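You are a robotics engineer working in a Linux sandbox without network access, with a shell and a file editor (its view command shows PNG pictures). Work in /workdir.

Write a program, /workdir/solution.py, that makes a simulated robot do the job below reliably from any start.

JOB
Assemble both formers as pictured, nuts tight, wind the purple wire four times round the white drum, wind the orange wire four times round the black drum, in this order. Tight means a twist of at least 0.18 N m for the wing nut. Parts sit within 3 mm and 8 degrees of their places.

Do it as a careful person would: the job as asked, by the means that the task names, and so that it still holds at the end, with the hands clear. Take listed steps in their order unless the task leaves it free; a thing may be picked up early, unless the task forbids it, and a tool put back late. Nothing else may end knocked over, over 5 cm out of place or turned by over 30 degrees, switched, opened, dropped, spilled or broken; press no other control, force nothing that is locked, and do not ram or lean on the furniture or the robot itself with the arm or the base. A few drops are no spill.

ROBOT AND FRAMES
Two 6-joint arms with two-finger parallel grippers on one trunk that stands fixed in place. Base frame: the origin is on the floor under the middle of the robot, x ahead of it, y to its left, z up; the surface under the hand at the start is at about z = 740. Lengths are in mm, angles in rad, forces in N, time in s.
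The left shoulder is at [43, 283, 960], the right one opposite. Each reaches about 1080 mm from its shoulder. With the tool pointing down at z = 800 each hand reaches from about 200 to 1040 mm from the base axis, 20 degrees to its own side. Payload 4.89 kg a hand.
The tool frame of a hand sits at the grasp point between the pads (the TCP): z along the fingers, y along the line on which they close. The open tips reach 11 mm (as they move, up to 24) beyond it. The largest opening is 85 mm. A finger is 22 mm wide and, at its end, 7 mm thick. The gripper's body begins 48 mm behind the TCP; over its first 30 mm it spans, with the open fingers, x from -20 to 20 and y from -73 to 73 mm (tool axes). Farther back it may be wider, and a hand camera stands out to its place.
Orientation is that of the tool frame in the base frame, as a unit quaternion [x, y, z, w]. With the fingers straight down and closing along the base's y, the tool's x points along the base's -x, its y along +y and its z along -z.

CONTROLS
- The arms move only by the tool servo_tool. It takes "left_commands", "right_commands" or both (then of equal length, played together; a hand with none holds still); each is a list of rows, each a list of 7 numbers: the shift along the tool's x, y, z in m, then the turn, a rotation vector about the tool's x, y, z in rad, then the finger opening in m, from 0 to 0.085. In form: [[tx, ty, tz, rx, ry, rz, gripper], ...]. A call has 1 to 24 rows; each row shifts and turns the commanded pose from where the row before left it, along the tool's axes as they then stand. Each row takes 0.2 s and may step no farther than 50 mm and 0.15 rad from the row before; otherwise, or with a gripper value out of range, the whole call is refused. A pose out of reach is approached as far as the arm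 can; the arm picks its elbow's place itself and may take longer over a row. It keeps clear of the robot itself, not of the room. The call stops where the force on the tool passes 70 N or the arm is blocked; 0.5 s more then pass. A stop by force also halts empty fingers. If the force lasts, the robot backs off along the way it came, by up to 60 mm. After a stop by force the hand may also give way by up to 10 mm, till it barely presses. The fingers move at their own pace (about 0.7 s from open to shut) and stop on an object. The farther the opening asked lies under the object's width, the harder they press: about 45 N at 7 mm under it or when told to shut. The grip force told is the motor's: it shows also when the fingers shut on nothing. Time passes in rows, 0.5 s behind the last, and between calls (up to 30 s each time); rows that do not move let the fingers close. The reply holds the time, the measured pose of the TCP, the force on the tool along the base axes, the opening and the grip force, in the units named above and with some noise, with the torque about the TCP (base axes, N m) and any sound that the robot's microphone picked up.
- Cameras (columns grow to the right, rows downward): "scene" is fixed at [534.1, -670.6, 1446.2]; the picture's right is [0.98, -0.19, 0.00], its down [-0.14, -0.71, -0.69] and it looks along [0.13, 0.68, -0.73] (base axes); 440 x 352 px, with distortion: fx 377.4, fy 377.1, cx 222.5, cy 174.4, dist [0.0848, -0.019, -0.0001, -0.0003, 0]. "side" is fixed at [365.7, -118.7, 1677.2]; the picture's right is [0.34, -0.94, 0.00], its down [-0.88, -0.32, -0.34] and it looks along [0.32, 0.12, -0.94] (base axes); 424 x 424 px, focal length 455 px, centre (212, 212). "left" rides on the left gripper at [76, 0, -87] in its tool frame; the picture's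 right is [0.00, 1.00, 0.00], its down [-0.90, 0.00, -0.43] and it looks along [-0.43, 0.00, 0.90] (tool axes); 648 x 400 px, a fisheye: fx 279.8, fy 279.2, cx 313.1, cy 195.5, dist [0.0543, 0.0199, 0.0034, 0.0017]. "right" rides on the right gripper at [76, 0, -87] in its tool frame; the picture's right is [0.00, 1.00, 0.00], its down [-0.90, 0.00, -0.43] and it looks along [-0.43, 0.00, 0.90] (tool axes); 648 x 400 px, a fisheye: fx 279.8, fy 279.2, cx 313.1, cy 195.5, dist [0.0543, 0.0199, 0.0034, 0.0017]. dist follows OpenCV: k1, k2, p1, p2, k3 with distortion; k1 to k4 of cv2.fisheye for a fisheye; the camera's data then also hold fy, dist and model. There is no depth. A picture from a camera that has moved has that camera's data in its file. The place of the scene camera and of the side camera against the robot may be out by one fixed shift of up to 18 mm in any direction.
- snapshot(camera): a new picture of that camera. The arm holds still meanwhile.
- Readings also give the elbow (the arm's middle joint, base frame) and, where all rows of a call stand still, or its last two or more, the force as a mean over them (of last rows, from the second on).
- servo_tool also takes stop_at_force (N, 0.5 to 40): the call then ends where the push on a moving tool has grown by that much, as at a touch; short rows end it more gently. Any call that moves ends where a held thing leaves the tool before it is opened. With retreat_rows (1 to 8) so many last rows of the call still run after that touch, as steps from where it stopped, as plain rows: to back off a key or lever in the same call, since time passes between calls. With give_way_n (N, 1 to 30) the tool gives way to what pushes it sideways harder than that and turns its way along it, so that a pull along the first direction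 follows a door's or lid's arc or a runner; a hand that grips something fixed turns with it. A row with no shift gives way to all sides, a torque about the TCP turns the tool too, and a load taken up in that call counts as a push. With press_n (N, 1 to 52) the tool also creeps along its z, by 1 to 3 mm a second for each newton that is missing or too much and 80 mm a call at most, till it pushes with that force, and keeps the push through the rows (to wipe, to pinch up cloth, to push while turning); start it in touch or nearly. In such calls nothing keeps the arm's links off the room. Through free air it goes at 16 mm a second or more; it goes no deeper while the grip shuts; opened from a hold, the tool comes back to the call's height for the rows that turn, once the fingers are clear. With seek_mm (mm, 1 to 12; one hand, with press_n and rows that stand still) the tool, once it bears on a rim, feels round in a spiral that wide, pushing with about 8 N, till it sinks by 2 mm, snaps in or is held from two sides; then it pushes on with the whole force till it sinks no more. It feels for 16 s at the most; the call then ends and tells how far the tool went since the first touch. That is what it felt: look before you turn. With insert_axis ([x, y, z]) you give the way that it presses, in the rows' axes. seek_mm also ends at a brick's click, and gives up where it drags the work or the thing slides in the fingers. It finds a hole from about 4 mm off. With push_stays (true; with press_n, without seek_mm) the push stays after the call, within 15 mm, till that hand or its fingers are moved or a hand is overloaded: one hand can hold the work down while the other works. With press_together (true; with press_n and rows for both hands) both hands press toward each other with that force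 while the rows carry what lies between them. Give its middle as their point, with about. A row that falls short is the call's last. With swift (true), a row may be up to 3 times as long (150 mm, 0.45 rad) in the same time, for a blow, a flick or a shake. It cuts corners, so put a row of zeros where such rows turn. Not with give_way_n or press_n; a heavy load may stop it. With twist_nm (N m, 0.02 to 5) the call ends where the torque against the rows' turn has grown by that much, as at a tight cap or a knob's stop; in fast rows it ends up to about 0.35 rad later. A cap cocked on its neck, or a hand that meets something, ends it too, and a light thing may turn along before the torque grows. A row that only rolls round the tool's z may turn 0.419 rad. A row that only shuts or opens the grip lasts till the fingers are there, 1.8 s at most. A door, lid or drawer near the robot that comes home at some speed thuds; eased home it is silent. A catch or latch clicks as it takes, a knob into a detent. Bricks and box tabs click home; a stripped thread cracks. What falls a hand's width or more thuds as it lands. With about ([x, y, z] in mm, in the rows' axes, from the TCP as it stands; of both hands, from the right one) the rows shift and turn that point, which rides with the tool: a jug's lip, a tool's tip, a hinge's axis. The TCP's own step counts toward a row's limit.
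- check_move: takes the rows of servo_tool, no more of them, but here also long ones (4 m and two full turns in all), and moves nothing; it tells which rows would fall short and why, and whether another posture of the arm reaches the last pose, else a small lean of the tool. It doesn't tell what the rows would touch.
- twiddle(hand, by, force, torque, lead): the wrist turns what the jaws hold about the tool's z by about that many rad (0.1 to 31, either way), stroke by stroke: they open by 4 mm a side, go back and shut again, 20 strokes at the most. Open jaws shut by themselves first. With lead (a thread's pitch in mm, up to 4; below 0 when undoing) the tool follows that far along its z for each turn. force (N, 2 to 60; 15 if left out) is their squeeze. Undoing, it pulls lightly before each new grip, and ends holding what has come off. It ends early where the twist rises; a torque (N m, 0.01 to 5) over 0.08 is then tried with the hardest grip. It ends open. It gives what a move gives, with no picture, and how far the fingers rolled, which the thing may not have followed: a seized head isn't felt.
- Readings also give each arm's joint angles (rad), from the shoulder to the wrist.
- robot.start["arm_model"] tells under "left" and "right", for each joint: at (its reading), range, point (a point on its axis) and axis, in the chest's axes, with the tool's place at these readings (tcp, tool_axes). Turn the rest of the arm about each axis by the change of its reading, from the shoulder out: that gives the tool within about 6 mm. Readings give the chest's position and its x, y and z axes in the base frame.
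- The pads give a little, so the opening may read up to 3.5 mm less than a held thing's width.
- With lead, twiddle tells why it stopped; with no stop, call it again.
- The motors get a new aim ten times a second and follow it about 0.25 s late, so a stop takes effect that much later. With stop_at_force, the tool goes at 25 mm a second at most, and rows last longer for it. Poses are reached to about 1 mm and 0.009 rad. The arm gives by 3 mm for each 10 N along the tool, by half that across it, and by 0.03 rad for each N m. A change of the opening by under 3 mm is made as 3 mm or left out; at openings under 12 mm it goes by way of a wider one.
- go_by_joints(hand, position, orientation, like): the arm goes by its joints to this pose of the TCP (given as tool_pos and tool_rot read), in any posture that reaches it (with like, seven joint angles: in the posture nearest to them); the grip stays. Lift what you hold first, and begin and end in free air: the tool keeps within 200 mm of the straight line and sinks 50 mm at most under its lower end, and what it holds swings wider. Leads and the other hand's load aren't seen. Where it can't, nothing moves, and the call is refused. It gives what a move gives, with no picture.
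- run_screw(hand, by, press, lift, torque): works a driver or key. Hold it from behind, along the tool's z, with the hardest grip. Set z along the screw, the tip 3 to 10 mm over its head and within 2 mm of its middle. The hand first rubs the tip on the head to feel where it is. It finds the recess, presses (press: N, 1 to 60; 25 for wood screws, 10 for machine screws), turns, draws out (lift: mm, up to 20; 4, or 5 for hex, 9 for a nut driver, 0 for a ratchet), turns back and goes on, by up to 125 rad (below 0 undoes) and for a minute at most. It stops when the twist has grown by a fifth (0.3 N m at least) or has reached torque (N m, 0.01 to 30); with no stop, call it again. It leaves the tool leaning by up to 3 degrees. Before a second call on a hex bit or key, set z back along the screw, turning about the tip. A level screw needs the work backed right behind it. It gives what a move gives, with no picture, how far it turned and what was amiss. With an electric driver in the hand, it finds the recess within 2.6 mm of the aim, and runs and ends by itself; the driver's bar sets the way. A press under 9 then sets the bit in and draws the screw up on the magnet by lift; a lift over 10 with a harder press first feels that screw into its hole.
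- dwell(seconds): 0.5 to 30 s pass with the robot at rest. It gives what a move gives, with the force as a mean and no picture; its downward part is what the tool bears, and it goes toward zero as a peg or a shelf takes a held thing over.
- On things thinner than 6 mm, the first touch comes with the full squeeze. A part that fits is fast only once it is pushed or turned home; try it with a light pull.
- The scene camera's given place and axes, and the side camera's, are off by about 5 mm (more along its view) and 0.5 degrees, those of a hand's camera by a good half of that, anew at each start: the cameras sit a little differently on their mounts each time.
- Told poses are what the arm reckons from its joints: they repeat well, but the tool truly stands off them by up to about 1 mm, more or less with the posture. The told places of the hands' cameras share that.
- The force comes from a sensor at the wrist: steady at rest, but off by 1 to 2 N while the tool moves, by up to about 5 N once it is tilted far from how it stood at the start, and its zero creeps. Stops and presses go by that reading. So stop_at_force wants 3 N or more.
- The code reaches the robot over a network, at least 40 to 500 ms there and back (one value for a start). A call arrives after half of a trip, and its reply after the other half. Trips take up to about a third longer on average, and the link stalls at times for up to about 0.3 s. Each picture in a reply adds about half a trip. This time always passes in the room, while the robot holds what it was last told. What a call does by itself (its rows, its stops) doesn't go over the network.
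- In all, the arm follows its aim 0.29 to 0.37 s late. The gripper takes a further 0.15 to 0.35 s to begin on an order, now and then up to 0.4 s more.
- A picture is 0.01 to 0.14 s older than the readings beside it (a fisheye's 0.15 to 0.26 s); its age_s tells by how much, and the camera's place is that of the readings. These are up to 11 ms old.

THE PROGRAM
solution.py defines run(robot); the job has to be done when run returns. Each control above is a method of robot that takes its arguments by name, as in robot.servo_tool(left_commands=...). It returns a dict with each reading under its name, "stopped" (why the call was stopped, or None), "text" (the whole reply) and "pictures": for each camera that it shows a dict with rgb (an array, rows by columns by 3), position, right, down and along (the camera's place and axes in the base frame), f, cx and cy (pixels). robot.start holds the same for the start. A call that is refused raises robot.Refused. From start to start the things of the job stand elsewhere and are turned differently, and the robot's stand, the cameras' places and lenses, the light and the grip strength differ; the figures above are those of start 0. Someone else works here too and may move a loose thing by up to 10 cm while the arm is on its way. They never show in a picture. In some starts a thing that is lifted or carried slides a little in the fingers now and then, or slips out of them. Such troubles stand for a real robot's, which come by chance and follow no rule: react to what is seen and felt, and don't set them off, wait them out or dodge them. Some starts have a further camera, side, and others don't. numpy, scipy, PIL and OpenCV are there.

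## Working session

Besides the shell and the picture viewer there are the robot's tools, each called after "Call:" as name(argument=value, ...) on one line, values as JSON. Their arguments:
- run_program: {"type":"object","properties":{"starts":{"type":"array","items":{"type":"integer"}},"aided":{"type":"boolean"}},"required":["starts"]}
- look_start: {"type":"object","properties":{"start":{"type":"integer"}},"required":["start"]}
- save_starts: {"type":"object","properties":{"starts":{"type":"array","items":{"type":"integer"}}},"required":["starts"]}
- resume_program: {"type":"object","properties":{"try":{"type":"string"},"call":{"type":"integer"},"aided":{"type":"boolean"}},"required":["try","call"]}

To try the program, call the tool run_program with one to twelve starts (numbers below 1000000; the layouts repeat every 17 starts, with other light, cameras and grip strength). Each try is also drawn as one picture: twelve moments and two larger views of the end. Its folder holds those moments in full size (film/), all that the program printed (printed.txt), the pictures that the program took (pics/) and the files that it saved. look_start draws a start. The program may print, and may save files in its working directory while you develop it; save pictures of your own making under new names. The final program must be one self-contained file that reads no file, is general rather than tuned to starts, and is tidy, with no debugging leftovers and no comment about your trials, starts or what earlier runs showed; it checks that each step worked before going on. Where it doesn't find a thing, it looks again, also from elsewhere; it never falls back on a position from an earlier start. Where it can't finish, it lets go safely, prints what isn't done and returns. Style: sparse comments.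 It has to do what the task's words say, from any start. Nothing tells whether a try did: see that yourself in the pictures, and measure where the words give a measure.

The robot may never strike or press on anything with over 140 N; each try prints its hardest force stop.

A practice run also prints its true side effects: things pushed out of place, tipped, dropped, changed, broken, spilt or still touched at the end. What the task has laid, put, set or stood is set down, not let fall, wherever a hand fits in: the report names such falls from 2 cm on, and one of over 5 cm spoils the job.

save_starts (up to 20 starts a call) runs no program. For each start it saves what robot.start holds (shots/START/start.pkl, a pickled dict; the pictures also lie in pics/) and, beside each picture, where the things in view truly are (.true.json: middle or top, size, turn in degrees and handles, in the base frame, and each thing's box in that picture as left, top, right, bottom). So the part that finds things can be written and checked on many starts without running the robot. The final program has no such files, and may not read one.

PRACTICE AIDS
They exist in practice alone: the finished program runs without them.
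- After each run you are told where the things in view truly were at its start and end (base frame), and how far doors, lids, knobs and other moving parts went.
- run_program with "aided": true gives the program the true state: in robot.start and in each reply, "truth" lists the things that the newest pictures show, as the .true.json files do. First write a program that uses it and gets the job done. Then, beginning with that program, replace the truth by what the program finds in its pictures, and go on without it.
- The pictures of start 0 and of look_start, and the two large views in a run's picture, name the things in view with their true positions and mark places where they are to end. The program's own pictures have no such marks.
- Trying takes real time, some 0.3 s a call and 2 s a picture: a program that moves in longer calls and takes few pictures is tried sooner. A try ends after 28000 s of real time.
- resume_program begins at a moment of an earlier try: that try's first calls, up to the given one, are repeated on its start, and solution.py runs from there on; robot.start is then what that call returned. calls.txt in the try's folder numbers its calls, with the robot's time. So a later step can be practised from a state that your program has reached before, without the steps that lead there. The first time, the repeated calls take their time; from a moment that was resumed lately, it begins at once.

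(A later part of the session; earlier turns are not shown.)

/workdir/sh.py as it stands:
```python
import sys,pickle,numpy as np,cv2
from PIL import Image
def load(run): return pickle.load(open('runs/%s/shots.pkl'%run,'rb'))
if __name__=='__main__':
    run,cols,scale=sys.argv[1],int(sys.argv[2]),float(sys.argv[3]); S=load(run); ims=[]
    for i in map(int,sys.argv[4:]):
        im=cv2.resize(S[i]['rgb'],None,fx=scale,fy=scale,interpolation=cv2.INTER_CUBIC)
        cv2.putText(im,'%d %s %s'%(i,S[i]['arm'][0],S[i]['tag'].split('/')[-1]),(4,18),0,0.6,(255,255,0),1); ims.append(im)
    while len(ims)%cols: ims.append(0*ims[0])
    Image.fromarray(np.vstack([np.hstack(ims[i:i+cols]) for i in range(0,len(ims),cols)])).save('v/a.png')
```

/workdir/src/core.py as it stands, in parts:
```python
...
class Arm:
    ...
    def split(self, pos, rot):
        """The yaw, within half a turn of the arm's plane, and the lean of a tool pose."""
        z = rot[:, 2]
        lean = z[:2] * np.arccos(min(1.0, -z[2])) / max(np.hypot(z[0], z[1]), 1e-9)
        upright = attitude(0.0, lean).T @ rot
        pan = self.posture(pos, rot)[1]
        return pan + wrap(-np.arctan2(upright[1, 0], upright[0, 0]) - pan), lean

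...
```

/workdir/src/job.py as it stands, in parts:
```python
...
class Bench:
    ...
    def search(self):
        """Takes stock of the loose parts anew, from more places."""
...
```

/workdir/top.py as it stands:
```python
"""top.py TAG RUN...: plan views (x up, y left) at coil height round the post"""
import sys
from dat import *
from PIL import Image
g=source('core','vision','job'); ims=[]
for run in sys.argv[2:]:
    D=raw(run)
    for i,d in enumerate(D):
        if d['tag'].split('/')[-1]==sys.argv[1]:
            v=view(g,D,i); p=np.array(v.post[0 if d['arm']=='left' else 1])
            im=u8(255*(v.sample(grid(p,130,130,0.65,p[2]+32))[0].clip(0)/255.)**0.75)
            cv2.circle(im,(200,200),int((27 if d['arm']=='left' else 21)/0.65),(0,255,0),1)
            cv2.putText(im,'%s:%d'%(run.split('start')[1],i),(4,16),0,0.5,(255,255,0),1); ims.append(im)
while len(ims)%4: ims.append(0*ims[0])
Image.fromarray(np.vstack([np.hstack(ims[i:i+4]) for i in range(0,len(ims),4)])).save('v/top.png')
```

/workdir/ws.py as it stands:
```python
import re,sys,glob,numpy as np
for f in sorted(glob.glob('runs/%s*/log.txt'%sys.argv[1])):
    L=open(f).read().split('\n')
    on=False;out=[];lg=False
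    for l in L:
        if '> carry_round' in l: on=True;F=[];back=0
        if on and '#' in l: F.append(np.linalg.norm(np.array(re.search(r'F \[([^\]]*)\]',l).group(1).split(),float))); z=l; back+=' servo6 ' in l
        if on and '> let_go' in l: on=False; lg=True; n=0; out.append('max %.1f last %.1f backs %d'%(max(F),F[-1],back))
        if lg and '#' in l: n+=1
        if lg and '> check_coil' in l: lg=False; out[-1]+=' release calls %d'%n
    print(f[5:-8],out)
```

View /workdir/runs/046_start110/film.png

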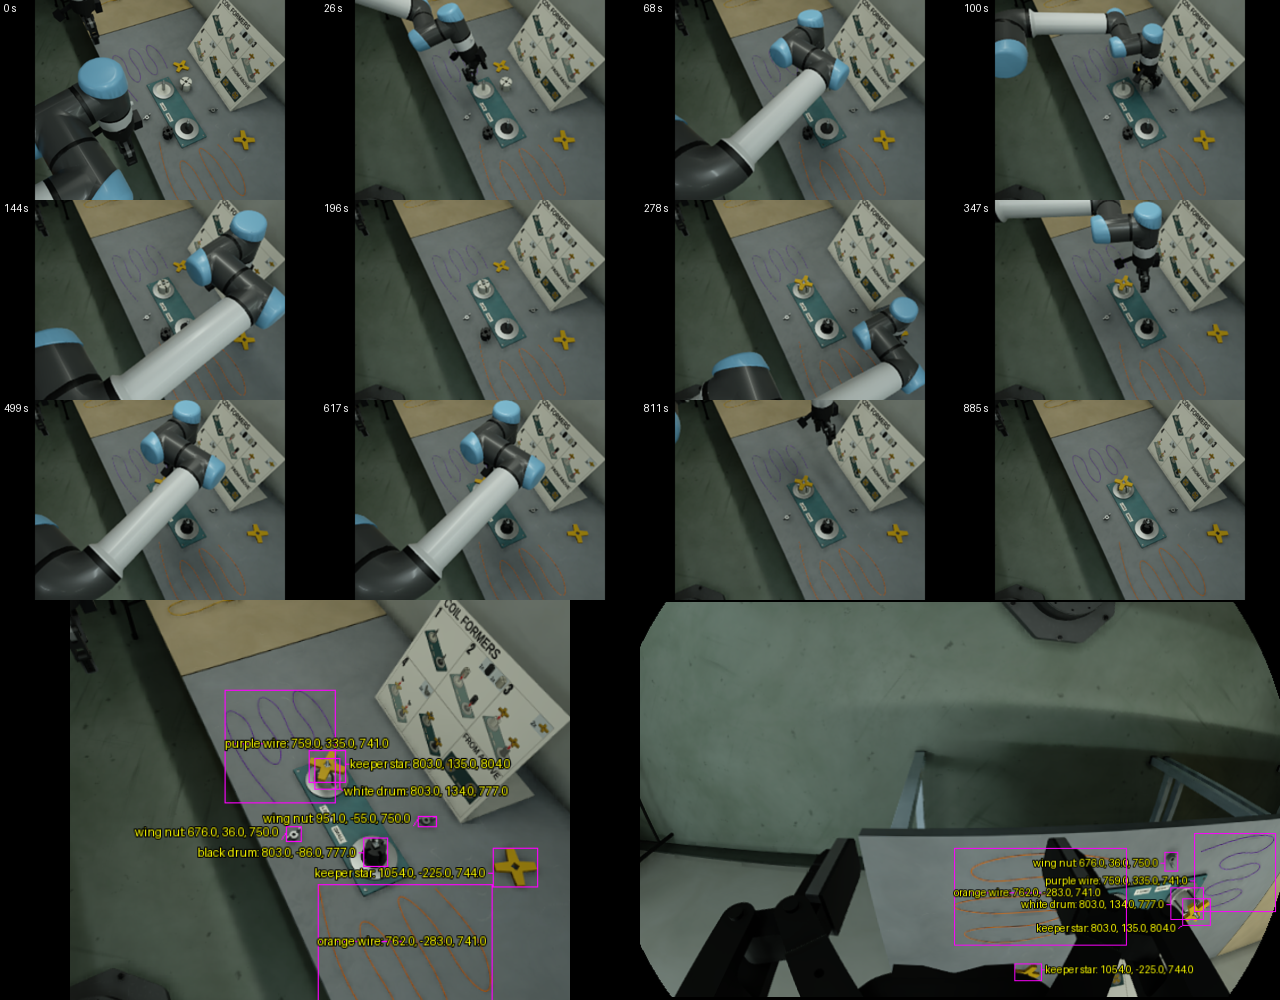

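```bash
cd /workdir && python ws.py 046; python top.py top 046_start111 046_start113 046_start114 046_start117 046_start118; python - <<'E'
import re,glob,numpy as np
on=False;n=0
for l in open('/workdir/runs/046_start114/log.txt'):
    if '> carry_round' in l: n+=1; on=n==2; out=[]
    if on and '#' in l and 'servo' in l:
        F=np.array(re.search(r'F \[([^\]]*)\]',l).group(1).split(),float); p=np.array(re.search(r'-> \[([^\]]*)\]',l).group(1).split(),float)-[803,-185,740]
        out.append('%s%.2f:%.0f'%('B' if 'servo6' in l else '',((180-np.degrees(np.arctan2(p[1],p[0])))/360)%1,np.linalg.norm(F)))
    if on and '> let_go' in l: on=False; print(' '.join(out))
E
python sh.py 046_start114 3 0.8 $(grep picture runs/046_start114/log.txt | tail -3 | awk '{print $3}')
```

```text
046_start110 []
046_start111 ['max 10.4 last 5.2 backs 0 release calls 5', 'max 20.7 last 1.4 backs 1 release calls 5']
046_start113 ['max 10.4 last 7.0 backs 0 release calls 5', 'max 18.0 last 2.1 backs 1 release calls 5']
046_start114 ['max 11.9 last 9.0 backs 0 release calls 5', 'max 30.5 last 30.5 backs 11']
046_start117 ['max 22.0 last 4.7 backs 1 release calls 5', 'max 18.5 last 1.2 backs 1 release calls 5']
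046_start118 ['max 10.7 last 7.4 backs 0 release calls 5', 'max 23.3 last 1.0 backs 1 release calls 5']
0.06:1 0.06:1 0.56:1 0.06:1 0.08:1 0.58:1 0.64:1 0.71:2 0.77:1 0.83:1 0.89:2 0.95:2 0.02:3 0.08:3 0.14:2 0.20:5 0.26:7 0.33:7 0.39:16 0.45:19 B0.33:1 0.39:1 0.46:2 0.52:3 0.58:6 0.64:12 0.70:26 B0.52:1 0.58:1 0.64:8 0.70:13 0.77:30 B0.71:7 0.77:20 B0.64:1 0.71:2 0.77:10 0.83:23 B0.64:1 0.71:1 0.77:3 0.83:10 0.89:16 0.95:20 B0.89:3 0.95:4 0.02:4 0.08:6 0.14:14 0.20:16 0.26:22 B0.14:2 0.20:3 0.27:6 0.33:15 0.39:17 0.45:13 0.51:19 B0.33:1 0.39:1 0.46:2 0.52:10 0.57:16 0.64:18 0.70:22 B0.64:3 0.70:13 0.77:24 B0.64:1 0.71:2 0.77:12 0.83:23 0.64:1 0.70:1 0.77:3 0.83:14 0.89:27 B0.84:3 0.90:15 0.95:30
```

View /workdir/runs/046_start114/film.png

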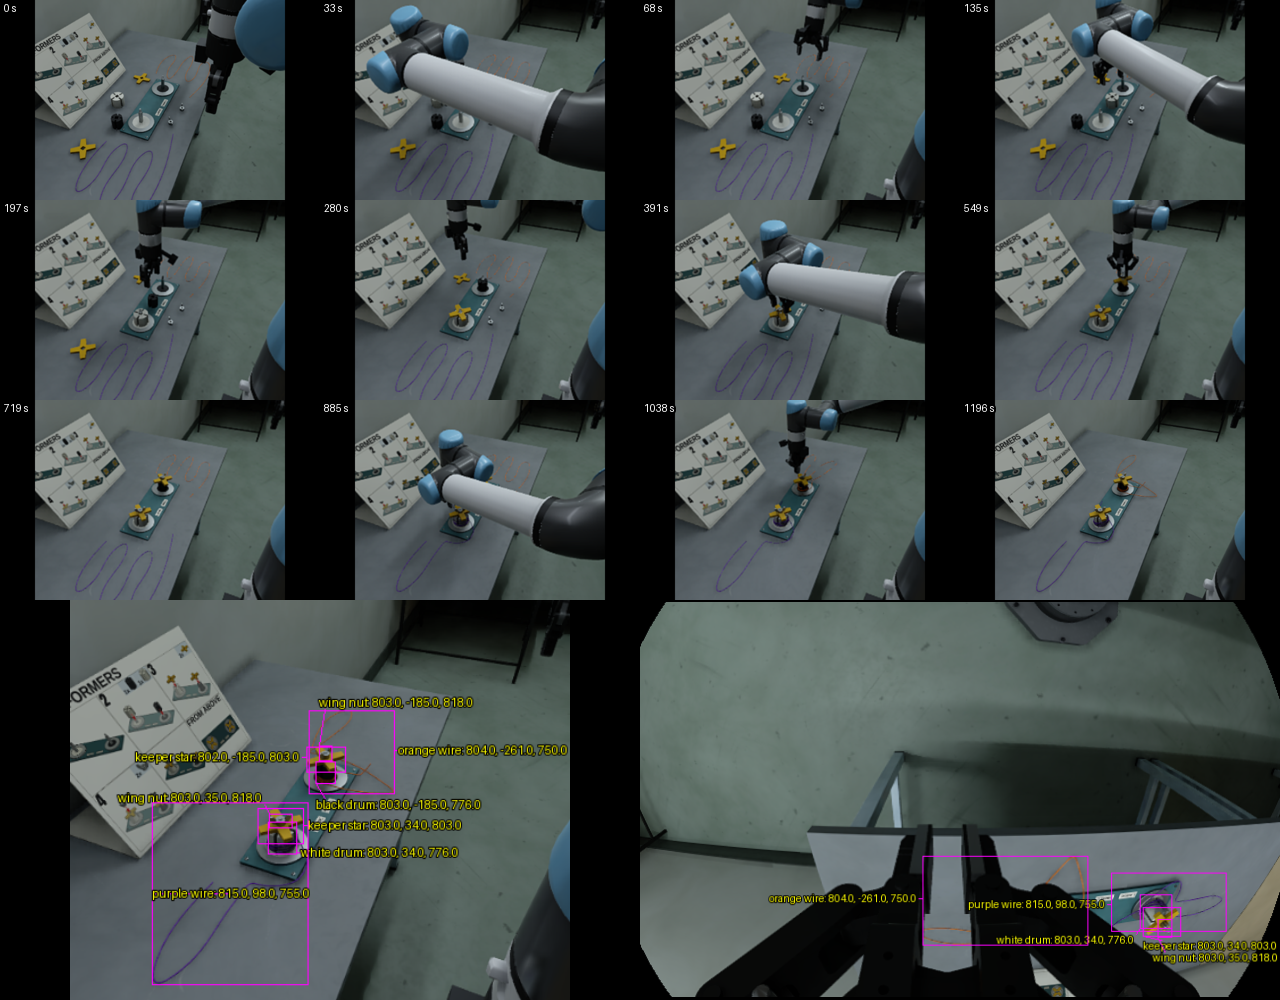

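```bash
cd /workdir && wc -l src/*.py && cat src/core.py
```

```text
  250 src/core.py
  157 src/dev.py
  801 src/job.py
  448 src/vision.py
 1656 total
"""Assembles two coil formers and winds a wire four times round each drum."""
from dataclasses import dataclass
from functools import partial
from itertools import product

import cv2
import numpy as np
from scipy import ndimage
from scipy.optimize import least_squares
from scipy.sparse.csgraph import dijkstra
from scipy.spatial import cKDTree
from scipy.spatial.transform import Rotation

PI = np.pi
rad = np.radians
UP = np.array([0.0, 0.0, 1.0])

# Heights above the table, in mm.
PLATE_TOP, FLANGE_TOP, SHOULDER, STUD_TOP = 8.0, 14.0, 68.0, 82.0
NUT_START, TRAVEL = 75.0, 150.0

PITCH = 1.25  # mm, of the studs
TIGHT = 0.4  # N m
SQUEEZE = 6.0  # mm by which the fingers are told to close under a part's width
STUB = 52  # mm of wire left beyond the middle of the fingers that pick it up


class Trouble(Exception):
    """A step that did not work."""


def wrap(angle, period=2 * PI):
    return (angle + period / 2) % period - period / 2


def heading(angle):
    return np.array([np.cos(angle), np.sin(angle), 0.0])


def about_z(angle):
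    return Rotation.from_rotvec([0, 0, angle]).as_matrix()


def at(xy, z):
    return np.array([xy[0], xy[1], z], float)


def attitude(yaw, lean=(0.0, 0.0)):
    """Tool axes with the fingers down; lean is the way they point, as long as their angle."""
    tip = Rotation.from_rotvec([lean[1], -lean[0], 0]).as_matrix()
    return tip @ about_z(yaw) @ np.diag([-1.0, 1.0, -1.0])


def tip_reach(gap):
    return np.interp(gap, [0, 14, 20, 40, 60, 85], [23.9, 24.4, 24.2, 22.5, 18.9, 10.9])


class View:
    """A picture of a hand camera, with the camera's place corrected by the arm's calibration."""

    def __init__(self, picture, arm):
        self.rgb = picture['rgb'].astype(np.float32)
        self.focal = np.array([picture['f'], picture.get('fy', picture['f'])])
        self.centre = np.array([picture['cx'], picture['cy']])
        self.k = picture['dist']
        self.told_place = np.array(picture['position'], float)
        u, _, v = np.linalg.svd(np.array([picture[a] for a in ('right', 'down', 'along')], float).T)
        self.told_axes = u @ v
        self.tcp, self.tool, self.gap = arm.pos.copy(), arm.rot.copy(), arm.gap
        self.correct(arm.camera_error)
        self.clear = self._clear_of_hand()
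        self.balance(arm.table_colour)

    def correct(self, error):
        self.place = self.told_place + self.told_axes @ error[:3]
        self.axes = self.told_axes @ Rotation.from_rotvec(error[3:]).as_matrix()

    def balance(self, table_colour):
        self.tone = self.rgb * (100 / table_colour).astype(np.float32)

    def _distort(self, t):
        return t * (1 + t**2 * (self.k[0] + t**2 * (self.k[1] + t**2 * (self.k[2] + t**2 * self.k[3]))))

    def project(self, points):
        q = (points - self.place) @ self.axes
        r = np.hypot(q[..., 0], q[..., 1]) + 1e-9
        scale = self._distort(np.arctan2(r, q[..., 2])) / r
        return self.centre + self.focal * q[..., :2] * scale[..., None]

    def _clear_of_hand(self):
        rows, cols = np.indices(self.rgb.shape[:2])
        r = np.hypot((cols - self.centre[0]) / self.focal[0], (rows - self.centre[1]) / self.focal[1])
        clear = (r < 1.1).astype(np.uint8)
        g, tip = self.gap / 2, tip_reach(self.gap)
        pad = [(g, tip), (g + 8, tip), (g + 15, tip - 18), (g + 15, tip - 39), (g, tip - 39)]
        inner = [(g + 4, tip - 39), (g + 16, tip - 39), (26, -75), (8, -75)]
        outer = [(g + 10, tip - 38), (g + 30, tip - 42), (68, -72), (30, -72)]
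        palm = [(0, -55), (30, -55), (30, -75), (0, -75)]
        for side in (-1, 1):
            for outline, half in ((pad, 12), (inner, 20), (outer, 15), (palm, 21)):
                corners = np.array([(x, side * y, z) for y, z in outline for x in (-half, half)], float)
                pixels = self.project(self.tcp + corners @ self.tool.T)
                cv2.fillConvexPoly(clear, cv2.convexHull(pixels.round().astype(np.int32)), 0)
        return cv2.erode(clear, np.ones((5, 5), np.uint8), borderValue=0)

    def sample(self, points, image=None):
        """The colours at a two-dimensional array of points, and which of them are in view."""
        pixels = self.project(points).astype(np.float32)
        values = cv2.remap(self.rgb if image is None else image, pixels, None, cv2.INTER_CUBIC)
        return values, cv2.remap(self.clear, pixels, None, cv2.INTER_NEAREST) > 0


class Arm:
    CAMERA = np.array([76.0, 0.0, -87.0])

    def __init__(self, robot, name):
        self.robot, self.name = robot, name
        self.side = 1.0 if name == 'left' else -1.0
        self.base = np.array([60.0, 420.0 * self.side, 960.0])
        self.camera_error, self.table_colour = np.zeros(6), np.full(3, 125.0)
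        self.read(robot.start)
        self.opening = min(self.gap, 85.0)

    def read(self, reply):
        self.reply = reply
        self.pos = np.array(reply[self.name + '_tool_pos'], float)
        self.rot = Rotation.from_quat(reply[self.name + '_tool_rot']).as_matrix()
        self.gap = reply[self.name + '_finger_gap']
        self.force = np.array(reply[self.name + '_force'], float)
        self.twist = reply[self.name + '_ft_torque'][2]
        self.stopped = reply.get('stopped') or ''
        self.yaw, self.lean = self.split(self.pos, self.rot)

    def split(self, pos, rot):
        """The yaw, within half a turn of the arm's plane, and the lean of a tool pose."""
        z = rot[:, 2]
        lean = z[:2] * np.arccos(min(1.0, -z[2])) / max(np.hypot(z[0], z[1]), 1e-9)
        upright = attitude(0.0, lean).T @ rot
        pan = self.posture(pos, rot)[1]
        return pan + wrap(-np.arctan2(upright[1, 0], upright[0, 0]) - pan), lean

    def posture(self, pos, rot):
        """The wrist's place against the shoulder (out, up), the heading of the arm's plane, and the wrist's roll."""
        wrist = pos - 242 * rot[:, 2] - self.base
        pan = np.arctan2(wrist[1], wrist[0]) + self.side * np.arcsin(min(1.0, 134 / np.hypot(*wrist[:2])))
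        link = np.cross(rot[:, 2], heading(pan + PI / 2))
        link /= np.linalg.norm(link)
        joint = wrist - 100 * link
        return (joint @ heading(pan), joint[2]), pan, np.arctan2(-link @ rot[:, 1], -link @ rot[:, 0])

    def reaches(self, pos, yaw, lean=(0.0, 0.0)):
        (out, up), pan, roll = self.posture(pos, attitude(yaw, lean))
        return 200 < np.hypot(out, up) < 807 and up > -105 and abs(roll) < 2.9 and abs(yaw - pan) < PI

    def near(self, pos, yaw, lean):
        """The point, drawn towards the shoulder by up to 30 mm if it is out of reach."""
        points = [pos - at(back * self.outward(pos), 0) for back in (0, 10, 20, 30)]
        return next((point for point in points if self.reaches(point, yaw, lean)), points[-1])

    def outward(self, point):
        d = point[:2] - self.base[:2]
        return d / np.linalg.norm(d)

    def pan(self, point):
        return self.posture(at(point, 900), attitude(0.0))[1]

    def play(self, rows, **options):
        for i in range(0, len(rows), 24):
            self.read(self.robot.servo_tool(**{self.name + '_commands': rows[i:i + 24]}, **options))
            if 'left the tool' in self.stopped:
                raise Trouble('what the %s hand held slipped out' % self.name)
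            if 'out of reach' in self.reply['text']:
                raise Trouble('the %s hand could not reach its aim' % self.name)
            if self.stopped:
                return False
        return True

    def rows_through(self, poses, step):
        """Rows through poses (position, yaw, lean), the first being where the tool is."""
        rows = []
        for (p0, yaw0, lean0), (p1, yaw1, lean1) in zip(poses, poses[1:]):
            turn = np.hypot(yaw1 - yaw0, np.linalg.norm(lean1 - lean0))
            n = int(max(1, np.ceil(np.linalg.norm(p1 - p0) / step), np.ceil(turn / 0.135)))
            axes = [attitude(yaw0 + (yaw1 - yaw0) * f, lean0 + (lean1 - lean0) * f) for f in np.linspace(0, 1, n + 1)]
            for a, b in zip(axes, axes[1:]):
                shift = a.T @ (p1 - p0) / n / 1000
                rows.append([*shift, *Rotation.from_matrix(a.T @ b).as_rotvec(), self.opening / 1000])
        return rows

    def follow(self, poses, step=42.0, **options):
        """Goes through poses from the measured one; False if the force stopped it on the way."""
        poses = [(self.pos, self.yaw, self.lean)] + [(np.array(p, float), y, np.array(l, float)) for p, y, l in poses]
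        return self.play(self.rows_through(poses, step), **options)

    def move(self, pos, yaw=None, lean=None, opening=None, step=42.0, within=3.0):
        goal = (pos, self.yaw if yaw is None else yaw, self.lean if lean is None else lean)
        if opening is not None:
            self.opening = opening
        for _ in range(3):
            if not self.follow([goal], step):
                raise Trouble('the %s hand was stopped: %s' % (self.name, self.stopped))
            askew = np.hypot(self.yaw - goal[1], np.linalg.norm(self.lean - goal[2]))
            if np.linalg.norm(self.pos - pos) < within and askew < 0.008 + 0.006 * within:
                break

    def rise(self, floor):
        if self.pos[2] < floor - 5:
            top = self.near(at(self.pos, floor), self.yaw, self.lean)
            knee = at(self.pos, min(self.pos[2] + 25, floor - 2))
            self.follow([(pos, self.yaw, self.lean) for pos in (knee, top)], 25.0)

    def travel(self, pos, yaw, lean, floor, opening=None):
        """Goes to a pose by a way that stays above floor."""
        self.rise(floor)
        if pos[2] < floor - 5:
            self.move(self.near(at(pos, floor), yaw, lean), yaw, lean, opening, within=8.0)
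        self.move(pos, yaw, lean, opening)

    def lower(self, z, force=5.0, step=5.0):
        """Goes straight down to z; False if it touched something first."""
        return self.follow([(at(self.pos, z), self.yaw, self.lean)], step, stop_at_force=force)

    def still(self, rows=2):
        return [[0, 0, 0, 0, 0, 0, self.opening / 1000]] * rows

    def roll(self, angle, pace):
        """Rows that turn the tool about its z, clockwise as seen from above."""
        n = int(abs(angle) / pace) + 1
        return [[0, 0, 0, 0, 0, angle / n, self.opening / 1000]] * n

    def grip(self, opening):
        self.opening = opening
        self.play(self.still(1))

    def rest(self):
        self.read(self.robot.dwell(seconds=0.5))

    def look(self):
        self.rest()
        return View(self.robot.snapshot(camera=self.name)['pictures'][self.name], self)

    def viewpoint(self, target, distance, yaw=0.0, lean=None):
        """A pose in reach that shows target from that distance, clear of the fingers in the picture."""
        offset = self.CAMERA + distance * np.array([-np.sin(0.2), 0, np.cos(0.2)])
        for extra in rad(np.arange(0, 50, 7)):
            tilt = extra * self.outward(target) + (0 if lean is None else np.asarray(lean))
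            pos = target - attitude(yaw, tilt) @ offset
            if self.reaches(pos, yaw, tilt):
                return pos, yaw, tilt
        return None
```

```bash
cd /workdir && sed -n 1,420p src/job.py
```

```text
def hand_points(opening):
    """Points on the fingers, the gripper's body and its camera, in the tool frame."""
    g, tip = opening / 2, tip_reach(opening)
    depths = np.concatenate([np.arange(0, 48, 6.0), np.arange(48, 220, 10.0)])
    half_x = np.interp(depths, [0, 30, 38, 90, 130], [11, 11, 20, 22, 40])
    half_y = np.interp(depths, [0, 19, 36, 44, 60, 85, 130], [g + 7.5, g + 14, g + 18, g + 32, g + 38, 74, 45])
    points = [(x, s * y, tip - d) for d, hx, hy in zip(depths, half_x, half_y) for x in (-hx, 0, hx) for s in (-1, 1)
              for y in ((g, hy) if d < 65 else (0, hy / 2, hy))]
    points += [(x, y, z) for x, z in ((40, -70), (70, -68), (98, -80), (98, -115)) for y in (-25, 0, 25)]
    return np.array(points, float)


@dataclass(eq=False)
class Part:
    kind: Kind
    pose: np.ndarray

    def outline(self):
        rims = [circle(x, y, radius, z, 0, 8.0) for x, y, radius in self.kind.discs for z in (0, self.kind.height)]
        return placed(np.vstack(rims), self.pose)[:, :3]


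@dataclass(eq=False)
class Former:
    """Its post stands at the plate's +y or -y end. The hand has to go round by turns to leave four on its drum."""
    name: str
    end: float
    drum: Kind
    wire: str
    colour: tuple
    turns: float
    mounted: list


@dataclass(eq=False)
class Grasp:
    arm: Arm
    hover: np.ndarray
    pos: np.ndarray
    yaw: float
    lean: np.ndarray
    opening: float
    width: float
    by_ends: bool
    direct: bool


class Hold:
    """How a part sits in a hand."""

    def __init__(self, arm, kind, pose):
        self.arm, self.kind = arm, kind
        self.offset, self.turn = (arm.pos - pose[:3]) @ axes_of(pose), axes_of(pose).T @ arm.rot

    def pose(self):
        axes = self.arm.rot @ self.turn.T
        yaw = np.arctan2(axes[1, 0] - axes[0, 1], axes[0, 0] + axes[1, 1])
        tilt = Rotation.from_matrix(about_z(-yaw) @ axes).as_rotvec()
        return np.array([*(self.arm.pos - axes @ self.offset), yaw, *tilt[:2]])

    def tool(self, foot, yaw):
        """The tool's position, yaw and lean with the part upright at that place."""
        pos = foot + about_z(yaw) @ self.offset
        return (pos, *self.arm.split(pos, about_z(yaw) @ self.turn))


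class Bench:
    """What is known of the things on the table, and the ways to learn it."""

    def __init__(self, robot):
        self.arms = [Arm(robot, 'left'), Arm(robot, 'right')]
        self.formers = [Former('large', 1, WHITE, 'purple', PURPLE, 4.39, []),
                        Former('small', -1, BLACK, 'orange', ORANGE, 4.48, [])]
        self.plates, self.parts, self.misses = {}, [], []
        self.table, self.leaflet = 740.0, 2000.0

    @property
    def floor(self):
        return self.table + TRAVEL

    @property
    def plate(self):
        return self.plates[self.arms[0]]

    def post(self, former, plate=None):
        plate = self.plate if plate is None else plate
        return plate[:3] + former.end * POST_OFFSET * heading(plate[3] + PI / 2)

    def hands(self, former):
        """The arm on the former's side, and the other."""
        return self.arms[::1 if self.post(former)[1] > self.plate[1] else -1]

    def ground(self, points):
        x, y = np.moveaxis(np.abs((points - self.plate[:3]) @ about_z(self.plate[3]))[..., :2], -1, 0)
        level = np.where((x < PLATE_HALF[0]) & (y < PLATE_HALF[1]), PLATE_TOP, 0.0)
        return self.table + np.where(np.hypot(x, y - POST_OFFSET) < FLANGE_RADIUS, FLANGE_TOP, level)

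    def clearance(self, points, but=None, plate=True):
        """The least distance from points to the things on the table."""
        discs = []
        for former in self.formers:
            heights = [(FLANGE_RADIUS, FLANGE_TOP), (9, STUD_TOP)]
            heights += [(43 if kind is STAR else 27, kind.seat + kind.height) for kind in former.mounted]
            discs += [(*self.post(former)[:2], radius, self.table + top) for radius, top in heights]
        for part in self.parts:
            if part is not but:
                top, turn = part.pose[2] + part.kind.height, about_z(part.pose[3])[:2, :2]
                discs += [(*(part.pose[:2] + turn @ (x, y)), radius, top) for x, y, radius in part.kind.discs]
        discs = np.array(discs)
        beside = np.linalg.norm(points[:, None, :2] - discs[:, :2], axis=2) - discs[:, 2]
        least = np.maximum(beside, points[:, 2:] - discs[:, 3]).min()
        if plate:
            local = (points - self.plate[:3]) @ about_z(self.plate[3])
            least = min(least, (np.abs(local) - [*PLATE_HALF, PLATE_TOP]).max(1).min())
        return min(least, (self.leaflet + 0.5 * (points[:, 2] - self.table) - points[:, 0]).min())

    def room(self, pos, yaw, lean, opening, **options):
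        return self.clearance(pos + hand_points(opening) @ attitude(yaw, lean).T, **options)

    def park(self, arm):
        home = np.array([430.0, 430.0 * arm.side, self.table + 280])
        if np.linalg.norm(arm.pos - home) > 10:
            arm.travel(home, 0.0, (0, 0), self.floor)

    def bring(self, arm, pos, yaw, lean, opening=None):
        """Takes a hand to a pose over the things, with the other out of its way."""
        self.park(self.arms[arm is self.arms[0]])
        arm.travel(pos, yaw, lean, self.floor, opening)

    def looks(self, arm, aims):
        """Pictures for those aims (target, distance, yaw, lean) that the arm can take."""
        views = []
        for target, *rest in aims:
            pose = arm.viewpoint(at(target, self.table), *rest)
            if pose is not None:
                self.bring(arm, *pose, 85.0)
                views.append(arm.look())
        return views

    def wide_aims(self, arm):
        middle = self.plates[arm][:2]
        return [(middle + (x, y * arm.side), 360, 0.0) for x, y in ((130, 140), (-80, 110))]

    def calibrate(self, arm):
        """Finds the plate, and from several views of it how the hand's camera sits on its mount."""
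        views, plate = [], None
        for x, y in ((680, 80), (800, 250), (560, 200), (800, -50)):
            views += self.looks(arm, [((x, y * arm.side), 430, 0.0)])
            plate = find_plate(views, self.table)
            if plate is not None:
                break
        else:
            raise Trouble('the plate was not found')
        self.plates[arm] = plate
        near = plate[:2] + (0, 75 * arm.side)
        pan = arm.pan(near)
        stances = ((0, 0, 240), (-1.9, -0.3, 270), (-0.6, 0.4, 240), (1.0, -0.3, 270), (2.4, 0.2, 240))
        aims = [(near, distance, pan + turn, tilt * heading(pan + turn)[:2]) for turn, tilt, distance in stances]
        views += self.looks(arm, self.wide_aims(arm) + aims)
        spread = np.array([20, 20, 3, 0.1, 0, 0])
        plate, share, error = fit(views, red, plate_outline, plate, spread, (9, 5, 3, 1.5, 1), np.zeros(6))
        if share < 0.5:
            raise Trouble('the plate was not seen well enough')
        colours, seen = views[0].sample(plan(plate, (150, 330), 5.0, plate[2]))
        self.plates[arm], arm.camera_error, arm.table_colour = plate, error, np.median(colours[seen], 0)
        for view in views:
            view.correct(error)
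            view.balance(arm.table_colour)
        return views

    def survey(self):
        views = [view for arm in self.arms for view in self.calibrate(arm)]
        self.table = np.mean([plate[2] for plate in self.plates.values()])
        self.leaflet = find_leaflet(views, self.plate)
        self.parts = self.scan(views, self.plate[:2] + (30, 0), (260, 480), 0.45)

    def search(self):
        """Takes stock of the loose parts anew, from more places."""
        views = []
        for arm in sorted(self.arms, key=lambda arm: arm.pos[2]):
            middle = self.plates[arm][:2]
            outer = [(middle + (x, 300 * arm.side), 360, 0.0) for x in (-80, 130)]
            views += self.looks(arm, self.wide_aims(arm) + outer + [(middle, 300, arm.pan(middle))])
        near, far = self.plate[0] - 260, min(self.leaflet, self.plate[0] + 290)
        self.parts = self.scan(views, ((near + far) / 2, self.plate[1]), ((far - near) / 2, 560), 0.42, fallen=True)

    def scan(self, views, centre, half, least, fallen=False):
        """The loose parts that the views show; with fallen, also those that lie tilted, toppled or on a star."""
        parts = []
        for sort in STANDING:
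            missing = sum(sort in (former.drum, STAR, NUT) and sort not in former.mounted for former in self.formers)
            found = []
            for kind in STANDING + LYING * fallen:
                if kind.sort is sort and len(self.apart([item for item in found if item[0] > 0.3], parts)) < missing:
                    grids = [plan(centre, half, kind.cell, self.table)]
                    grids[0][..., 2] = self.ground(grids[0])
                    if fallen and sort is NUT:
                        grids += [plan(self.post(former), (65, 65), kind.cell, self.table + NUT.seat)
                                  for former in self.formers if former.mounted[-1:] == [STAR]]
                    hits = [hit for grid in grids for hit in find_parts(views, kind, grid, least, tilted=fallen)]
                    for merit, pose in hits:
                        misses = sum(np.linalg.norm(pose[:2] - place) < 12 for place in self.misses * fallen)
                        found.append((merit * 0.7**misses, Part(kind, pose)))
            parts += self.apart(found, parts)[:missing]
        return parts

    def apart(self, found, others):
        """Of parts with their merits, the best first, those that share their place with no post and no other part."""
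        parts = []
        for _, part in sorted(found, key=lambda item: -item[0]):
            places = [self.post(former) for former in self.formers] + [other.pose[:3] for other in others + parts]
            if min(np.linalg.norm((part.pose[:3] - place)[:2]) for place in places) > 15:
                parts.append(part)
        return parts

    def look_closely(self, arm, part):
        """Updates the part and its neighbours from one picture; False if the part is not in it."""
        view = arm.look()
        fresh, stale = self.scan([view], part.pose, (135, 135), 0.62), list(self.parts)
        if part.kind.upright or part.pose[2] > self.ground(part.pose[:3]) + 1.5 or part.pose[4:].any():
            pose, share = refine([view], part.kind, part.pose, (4, 2.5, 1.5))
            if share > 0.4:
                part.pose = pose
                return True
        pairs = [(np.linalg.norm((new.pose - old.pose)[:2]), new, old)
                 for new, old in product(fresh, stale) if new.kind is old.kind]
        for distance, new, old in sorted(pairs, key=lambda pair: pair[0]):
            if distance < 130 and new in fresh and old in stale:
                old.pose = new.pose
                fresh.remove(new)
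                stale.remove(old)
        self.parts += fresh
        return part not in stale


class Assembly:
    """Puts the parts on the posts."""

    def __init__(self, bench):
        self.bench, self.hold, self.load, self.tried = bench, None, None, []

    def grasps(self, part, former, arms):
        """The ways to take a part, with their costs. A direct grasp also serves to mount it."""
        bench, kind = self.bench, part.kind
        foot, axes = part.pose[:3], axes_of(part.pose)
        askew = np.hypot(*part.pose[4:]) > 0.04
        sides = kind.grip_at[0], kind.width, kind.grip_height - tip_reach(kind.width)
        for arm, k, tilt, heel in product(arms, kind.turns, kind.tilts, kind.heels):
            by_ends = kind.ends is not None and k % 12 == 6
            x, width, rise = kind.ends if by_ends else sides
            rise = max(rise, 1.0 + 2 * askew + 11 * np.sin(abs(tilt)))
            rot = axes @ about_z(k * PI / 12) @ attitude(0.0, (tilt, heel))
            pos = foot + axes @ (x, 0 if by_ends else kind.grip_at[1], rise) - tip_reach(width) * rot[:, 2]
            yaw, lean = arm.split(pos, rot)
            hover = arm.near(at(pos, bench.floor), yaw, lean)
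            if by_ends and heel or not (arm.reaches(hover, yaw, lean) and arm.reaches(pos + 25 * UP, yaw, lean)):
                continue
            post = bench.post(former)
            direct = (tilt == 0 and k % 6 == 0 and not (by_ends or askew or kind.upright)
                      and arm.reaches(at(post, bench.floor + 15), arm.pan(post)))
            cost = 0.3 * abs(yaw - arm.pan(foot)) + (1.5 * (arm is not bench.hands(former)[0]) if direct else 3)
            if kind.upright:
                best_tilt = 0.0 if kind.upright is NUT else 0.38
                cost += 6 * by_ends + 2 * (k % 6 > 0) + 10 * abs(heel) + 4 * abs(tilt - best_tilt)
            else:
                cost += 10 * abs(tilt)
            cost += sum(3 for old in self.tried if np.linalg.norm(old.pos - pos) < 6 and abs(old.yaw - yaw) < 0.2)
            for opening, extra in ((width + kind.opening - kind.width, 0.0), (width + 7, 0.7)):
                room = min(bench.room(p, yaw, lean, opening, but=part, plate=foot[2] < bench.table + 7)
                           for p in (pos, (pos + 25 * UP + hover) / 2))
                if room > 0.8:
                    grasp = Grasp(arm, hover, pos, yaw, lean, opening, width, by_ends, direct)
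                    yield cost + extra - min(room, 5), grasp

    def best_grasp(self, part, former, arms):
        options = list(self.grasps(part, former, arms))
        if not options:
            self.bench.parts.remove(part)
            raise Trouble('no hand can take the %s' % part.kind.name)
        return min(options, key=lambda option: option[0])[1]

    def choose(self, kind, former):
        bench = self.bench
        if not any(part.kind.sort is kind for part in bench.parts):
            bench.search()
        parts = [part for part in bench.parts if part.kind.sort is kind]
        if not parts:
            raise Trouble('no %s was found' % kind.name)
        side = bench.hands(former)[0].side
        parts.sort(key=lambda part: -side * part.pose[1] - 500 * (part.pose[2] > bench.table + 4))
        return next((part for part in parts if any(self.grasps(part, former, bench.arms))), parts[0])

    def take(self, part, former):
        bench = self.bench
        bench.misses.append(part.pose[:2])
        for _ in range(4):
            grasp, before = self.best_grasp(part, former, bench.arms), part.pose
            arm = grasp.arm
            bench.bring(arm, grasp.hover, grasp.yaw, grasp.lean, 85.0)
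            if not bench.look_closely(arm, part):
                bench.parts.remove(part)
                raise Trouble('the %s is not where it was' % part.kind.name)
            if np.linalg.norm((part.pose - before)[:2]) < 8:
                break
        grasp = self.best_grasp(part, former, [arm])
        self.tried.append(grasp)
        arm.move(grasp.hover, grasp.yaw, grasp.lean, grasp.opening, within=1.5)
        way = [(pos, grasp.yaw, grasp.lean) for pos in (grasp.pos + 25 * UP, grasp.pos)]
        if not arm.follow(way, 6.0, stop_at_force=5):
            raise Trouble('the fingers met something on their way to the %s' % part.kind.name)
        if np.linalg.norm(arm.pos - grasp.pos) > 1.2:
            arm.move(grasp.pos, grasp.yaw, grasp.lean, within=1.0)
        arm.grip(grasp.width - SQUEEZE)
        if abs(arm.gap - grasp.width) > 3.5:
            arm.grip(grasp.opening)
            raise Trouble('the %s was not gripped well' % part.kind.name)
        bench.parts.remove(part)
        self.tried, bench.misses = [], []
        self.hold, self.load = Hold(arm, part.kind, part.pose), (part.outline() - arm.pos) @ arm.rot
        if part.kind.upright and not grasp.by_ends:
            # Set down on its rim, well over half way up, it falls upright.
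            pose = np.array([*part.pose[:3], grasp.yaw + PI, 0, 1.0 + 0.5 * grasp.lean @ heading(grasp.yaw)[:2]])
            to_foot = 16 if part.kind.upright is NUT else 22.5
            pose[:3] += to_foot * heading(grasp.yaw) - part.kind.height / 2 * axes_of(pose)[:, 0]
            self.hold = Hold(arm, part.kind.upright, pose)
        return grasp

    def carry(self, pos, yaw, lean):
        """Carries the held part to a pose, no higher than the things on the table require."""
        bench, arm = self.bench, self.hold.arm
        body = np.vstack([hand_points(arm.gap), self.load])
        loose = bench.table + 10 + max([20] + [part.kind.height for part in bench.parts])
        steps = int(max(np.linalg.norm(pos - arm.pos) / 30, abs(yaw - arm.yaw) / 0.27)) + 2
        way = list(zip(*(np.linspace(a, b, steps) for a, b in zip((arm.pos, arm.yaw, arm.lean), (pos, yaw, lean)))))
        heights = []
        for point, *bearing in way:
            points = at(point, 0) + body @ attitude(*bearing).T
            levels = np.arange(loose - points[:, 2].min(), bench.floor, 6.0)
            heights.append(next((z for z in levels if bench.clearance(points + z * UP) > 12), bench.floor))
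        heights = ndimage.maximum_filter1d(heights, 3).clip([arm.pos[2]] + [0] * (steps - 2) + [pos[2]])
        way = [(arm.near(at(point, z), *bearing), *bearing) for (point, *bearing), z in zip(way, heights)]
        if not arm.follow(way, 32.0):
            raise Trouble('the %s hand was stopped: %s' % (arm.name, arm.stopped))
        arm.move(pos, yaw, lean)

    def look_in_hand(self):
        """Measures how the part sits in the fingers, and gives the picture. A slide must fit clearly better."""
        arm, kind = self.hold.arm, self.hold.kind
        view, expected = arm.look(), self.hold.pose()
        pose, share = refine([view], kind, expected, (2.5, 1.5, 0.7))
        if kind is NUT:
            pose = (pose + expected) / 2
        fits = [(pose, share)]
        for sunk in (0, 5):
            start = expected - [0, 0, sunk, 0, 0, 0]
            pose, share = refine([view], kind, start, (3, 2, 1, 0.7), (4, 4, 4, 0.1, 0.15, 0.15))
            fits.append((pose, share - 0.17))
        pose, share = max(fits, key=lambda item: item[1])
        if share > 0.4:
            self.hold = Hold(arm, kind, pose)
        return view

    def best_stand(self, feet, yaws, opening, prefer=0.0):
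        """Of the places and yaws given, the handiest for the held part: its foot and its yaw."""
        bench, hold, options = self.bench, self.hold, []
        arm = hold.arm
        for rank, foot in enumerate(feet):
            for part_yaw in yaws:
                pos, yaw, lean = hold.tool(foot, part_yaw)
                if arm.reaches(pos, yaw, lean) and arm.reaches(at(pos, bench.floor), yaw, lean):
                    room = bench.room(pos, yaw, lean, opening, plate=False)
                    options.append((-min(room, 6) + abs(yaw - arm.pan(pos) - prefer) + 0.2 * rank, foot, part_yaw))
        if not options:
            raise Trouble('the %s hand cannot bring the %s there' % (arm.name, hold.kind.name))
        return min(options, key=lambda option: option[0])[1:]

    def let_go(self, opening):
        arm, self.hold = self.hold.arm, None
        arm.grip(opening)
        arm.rise(self.bench.floor)

    def set_down(self, taker):
        """Stands the held part on the plate's middle, or else beside the plate, within the taker's reach."""
        bench, arm, kind = self.bench, self.hold.arm, self.hold.kind
        plate, opening = bench.plates[arm], min(arm.gap + 14, 85.0)
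        spots = [(0, 0), (-14, 8), (-20, 16), (-30, 16),
                 (-100, 0), (-100, 60), (-100, -60), (-140, 0), (110, 0), (110, 90)]
        feet = [plate[:3] + (x, y * taker.side, 0) for x, y in spots]
        feet = [at(foot, bench.ground(foot)) for foot in feet]
        size = max(np.hypot(x, y) + radius for x, y, radius in kind.discs)
        rim = circle(0, 0, size, 2, 0, 8.0)[:, :3]
        feet = [foot for foot in feet if taker.reaches(at(foot, bench.floor + 10), taker.pan(foot))
                and bench.clearance(foot + rim, plate=foot[2] < bench.table + 4) > 2]
        foot, yaw = self.best_stand(feet, plate[3] + np.arange(12) * PI / 6, opening)
        pos, *bearing = self.hold.tool(foot, yaw)
        self.carry(pos + 22 * UP, *bearing)
        if arm.lower(pos[2] + 8, step=4.0):
            arm.lower(pos[2] - 12, force=3.0, step=2.0)
        bench.parts.append(Part(kind, np.array([*foot, yaw, 0, 0])))
        self.let_go(opening)

    def over_post(self, former, yaw):
        """Centres the held part just over the stud, and gives the post's place as this hand sees it."""
        bench, arm = self.bench, self.hold.arm
        plate = bench.plates[arm]
        above = (STUD_TOP + 8) * UP
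        self.carry(*self.hold.tool(bench.post(former, plate) + above, yaw))
        view = self.look_in_hand()
        seen, share, _ = fit([view], red, plate_outline, plate, np.array([2, 2, 0, 0.002, 0, 0]), (2.5, 1.5, 1))
        post = bench.post(former, seen if share > 0.4 and np.linalg.norm(seen - plate) < 3 else plate)
        arm.move(*self.hold.tool(post + above, yaw), within=0.9)
        return post

    def slide_on(self, foot):
        """Lowers the held part until its foot is there, feeling for the hole where it bears on the post."""
        arm = self.hold.arm
        goal = foot[2] + arm.pos[2] - self.hold.pose()[2]
        for _ in range(3):
```

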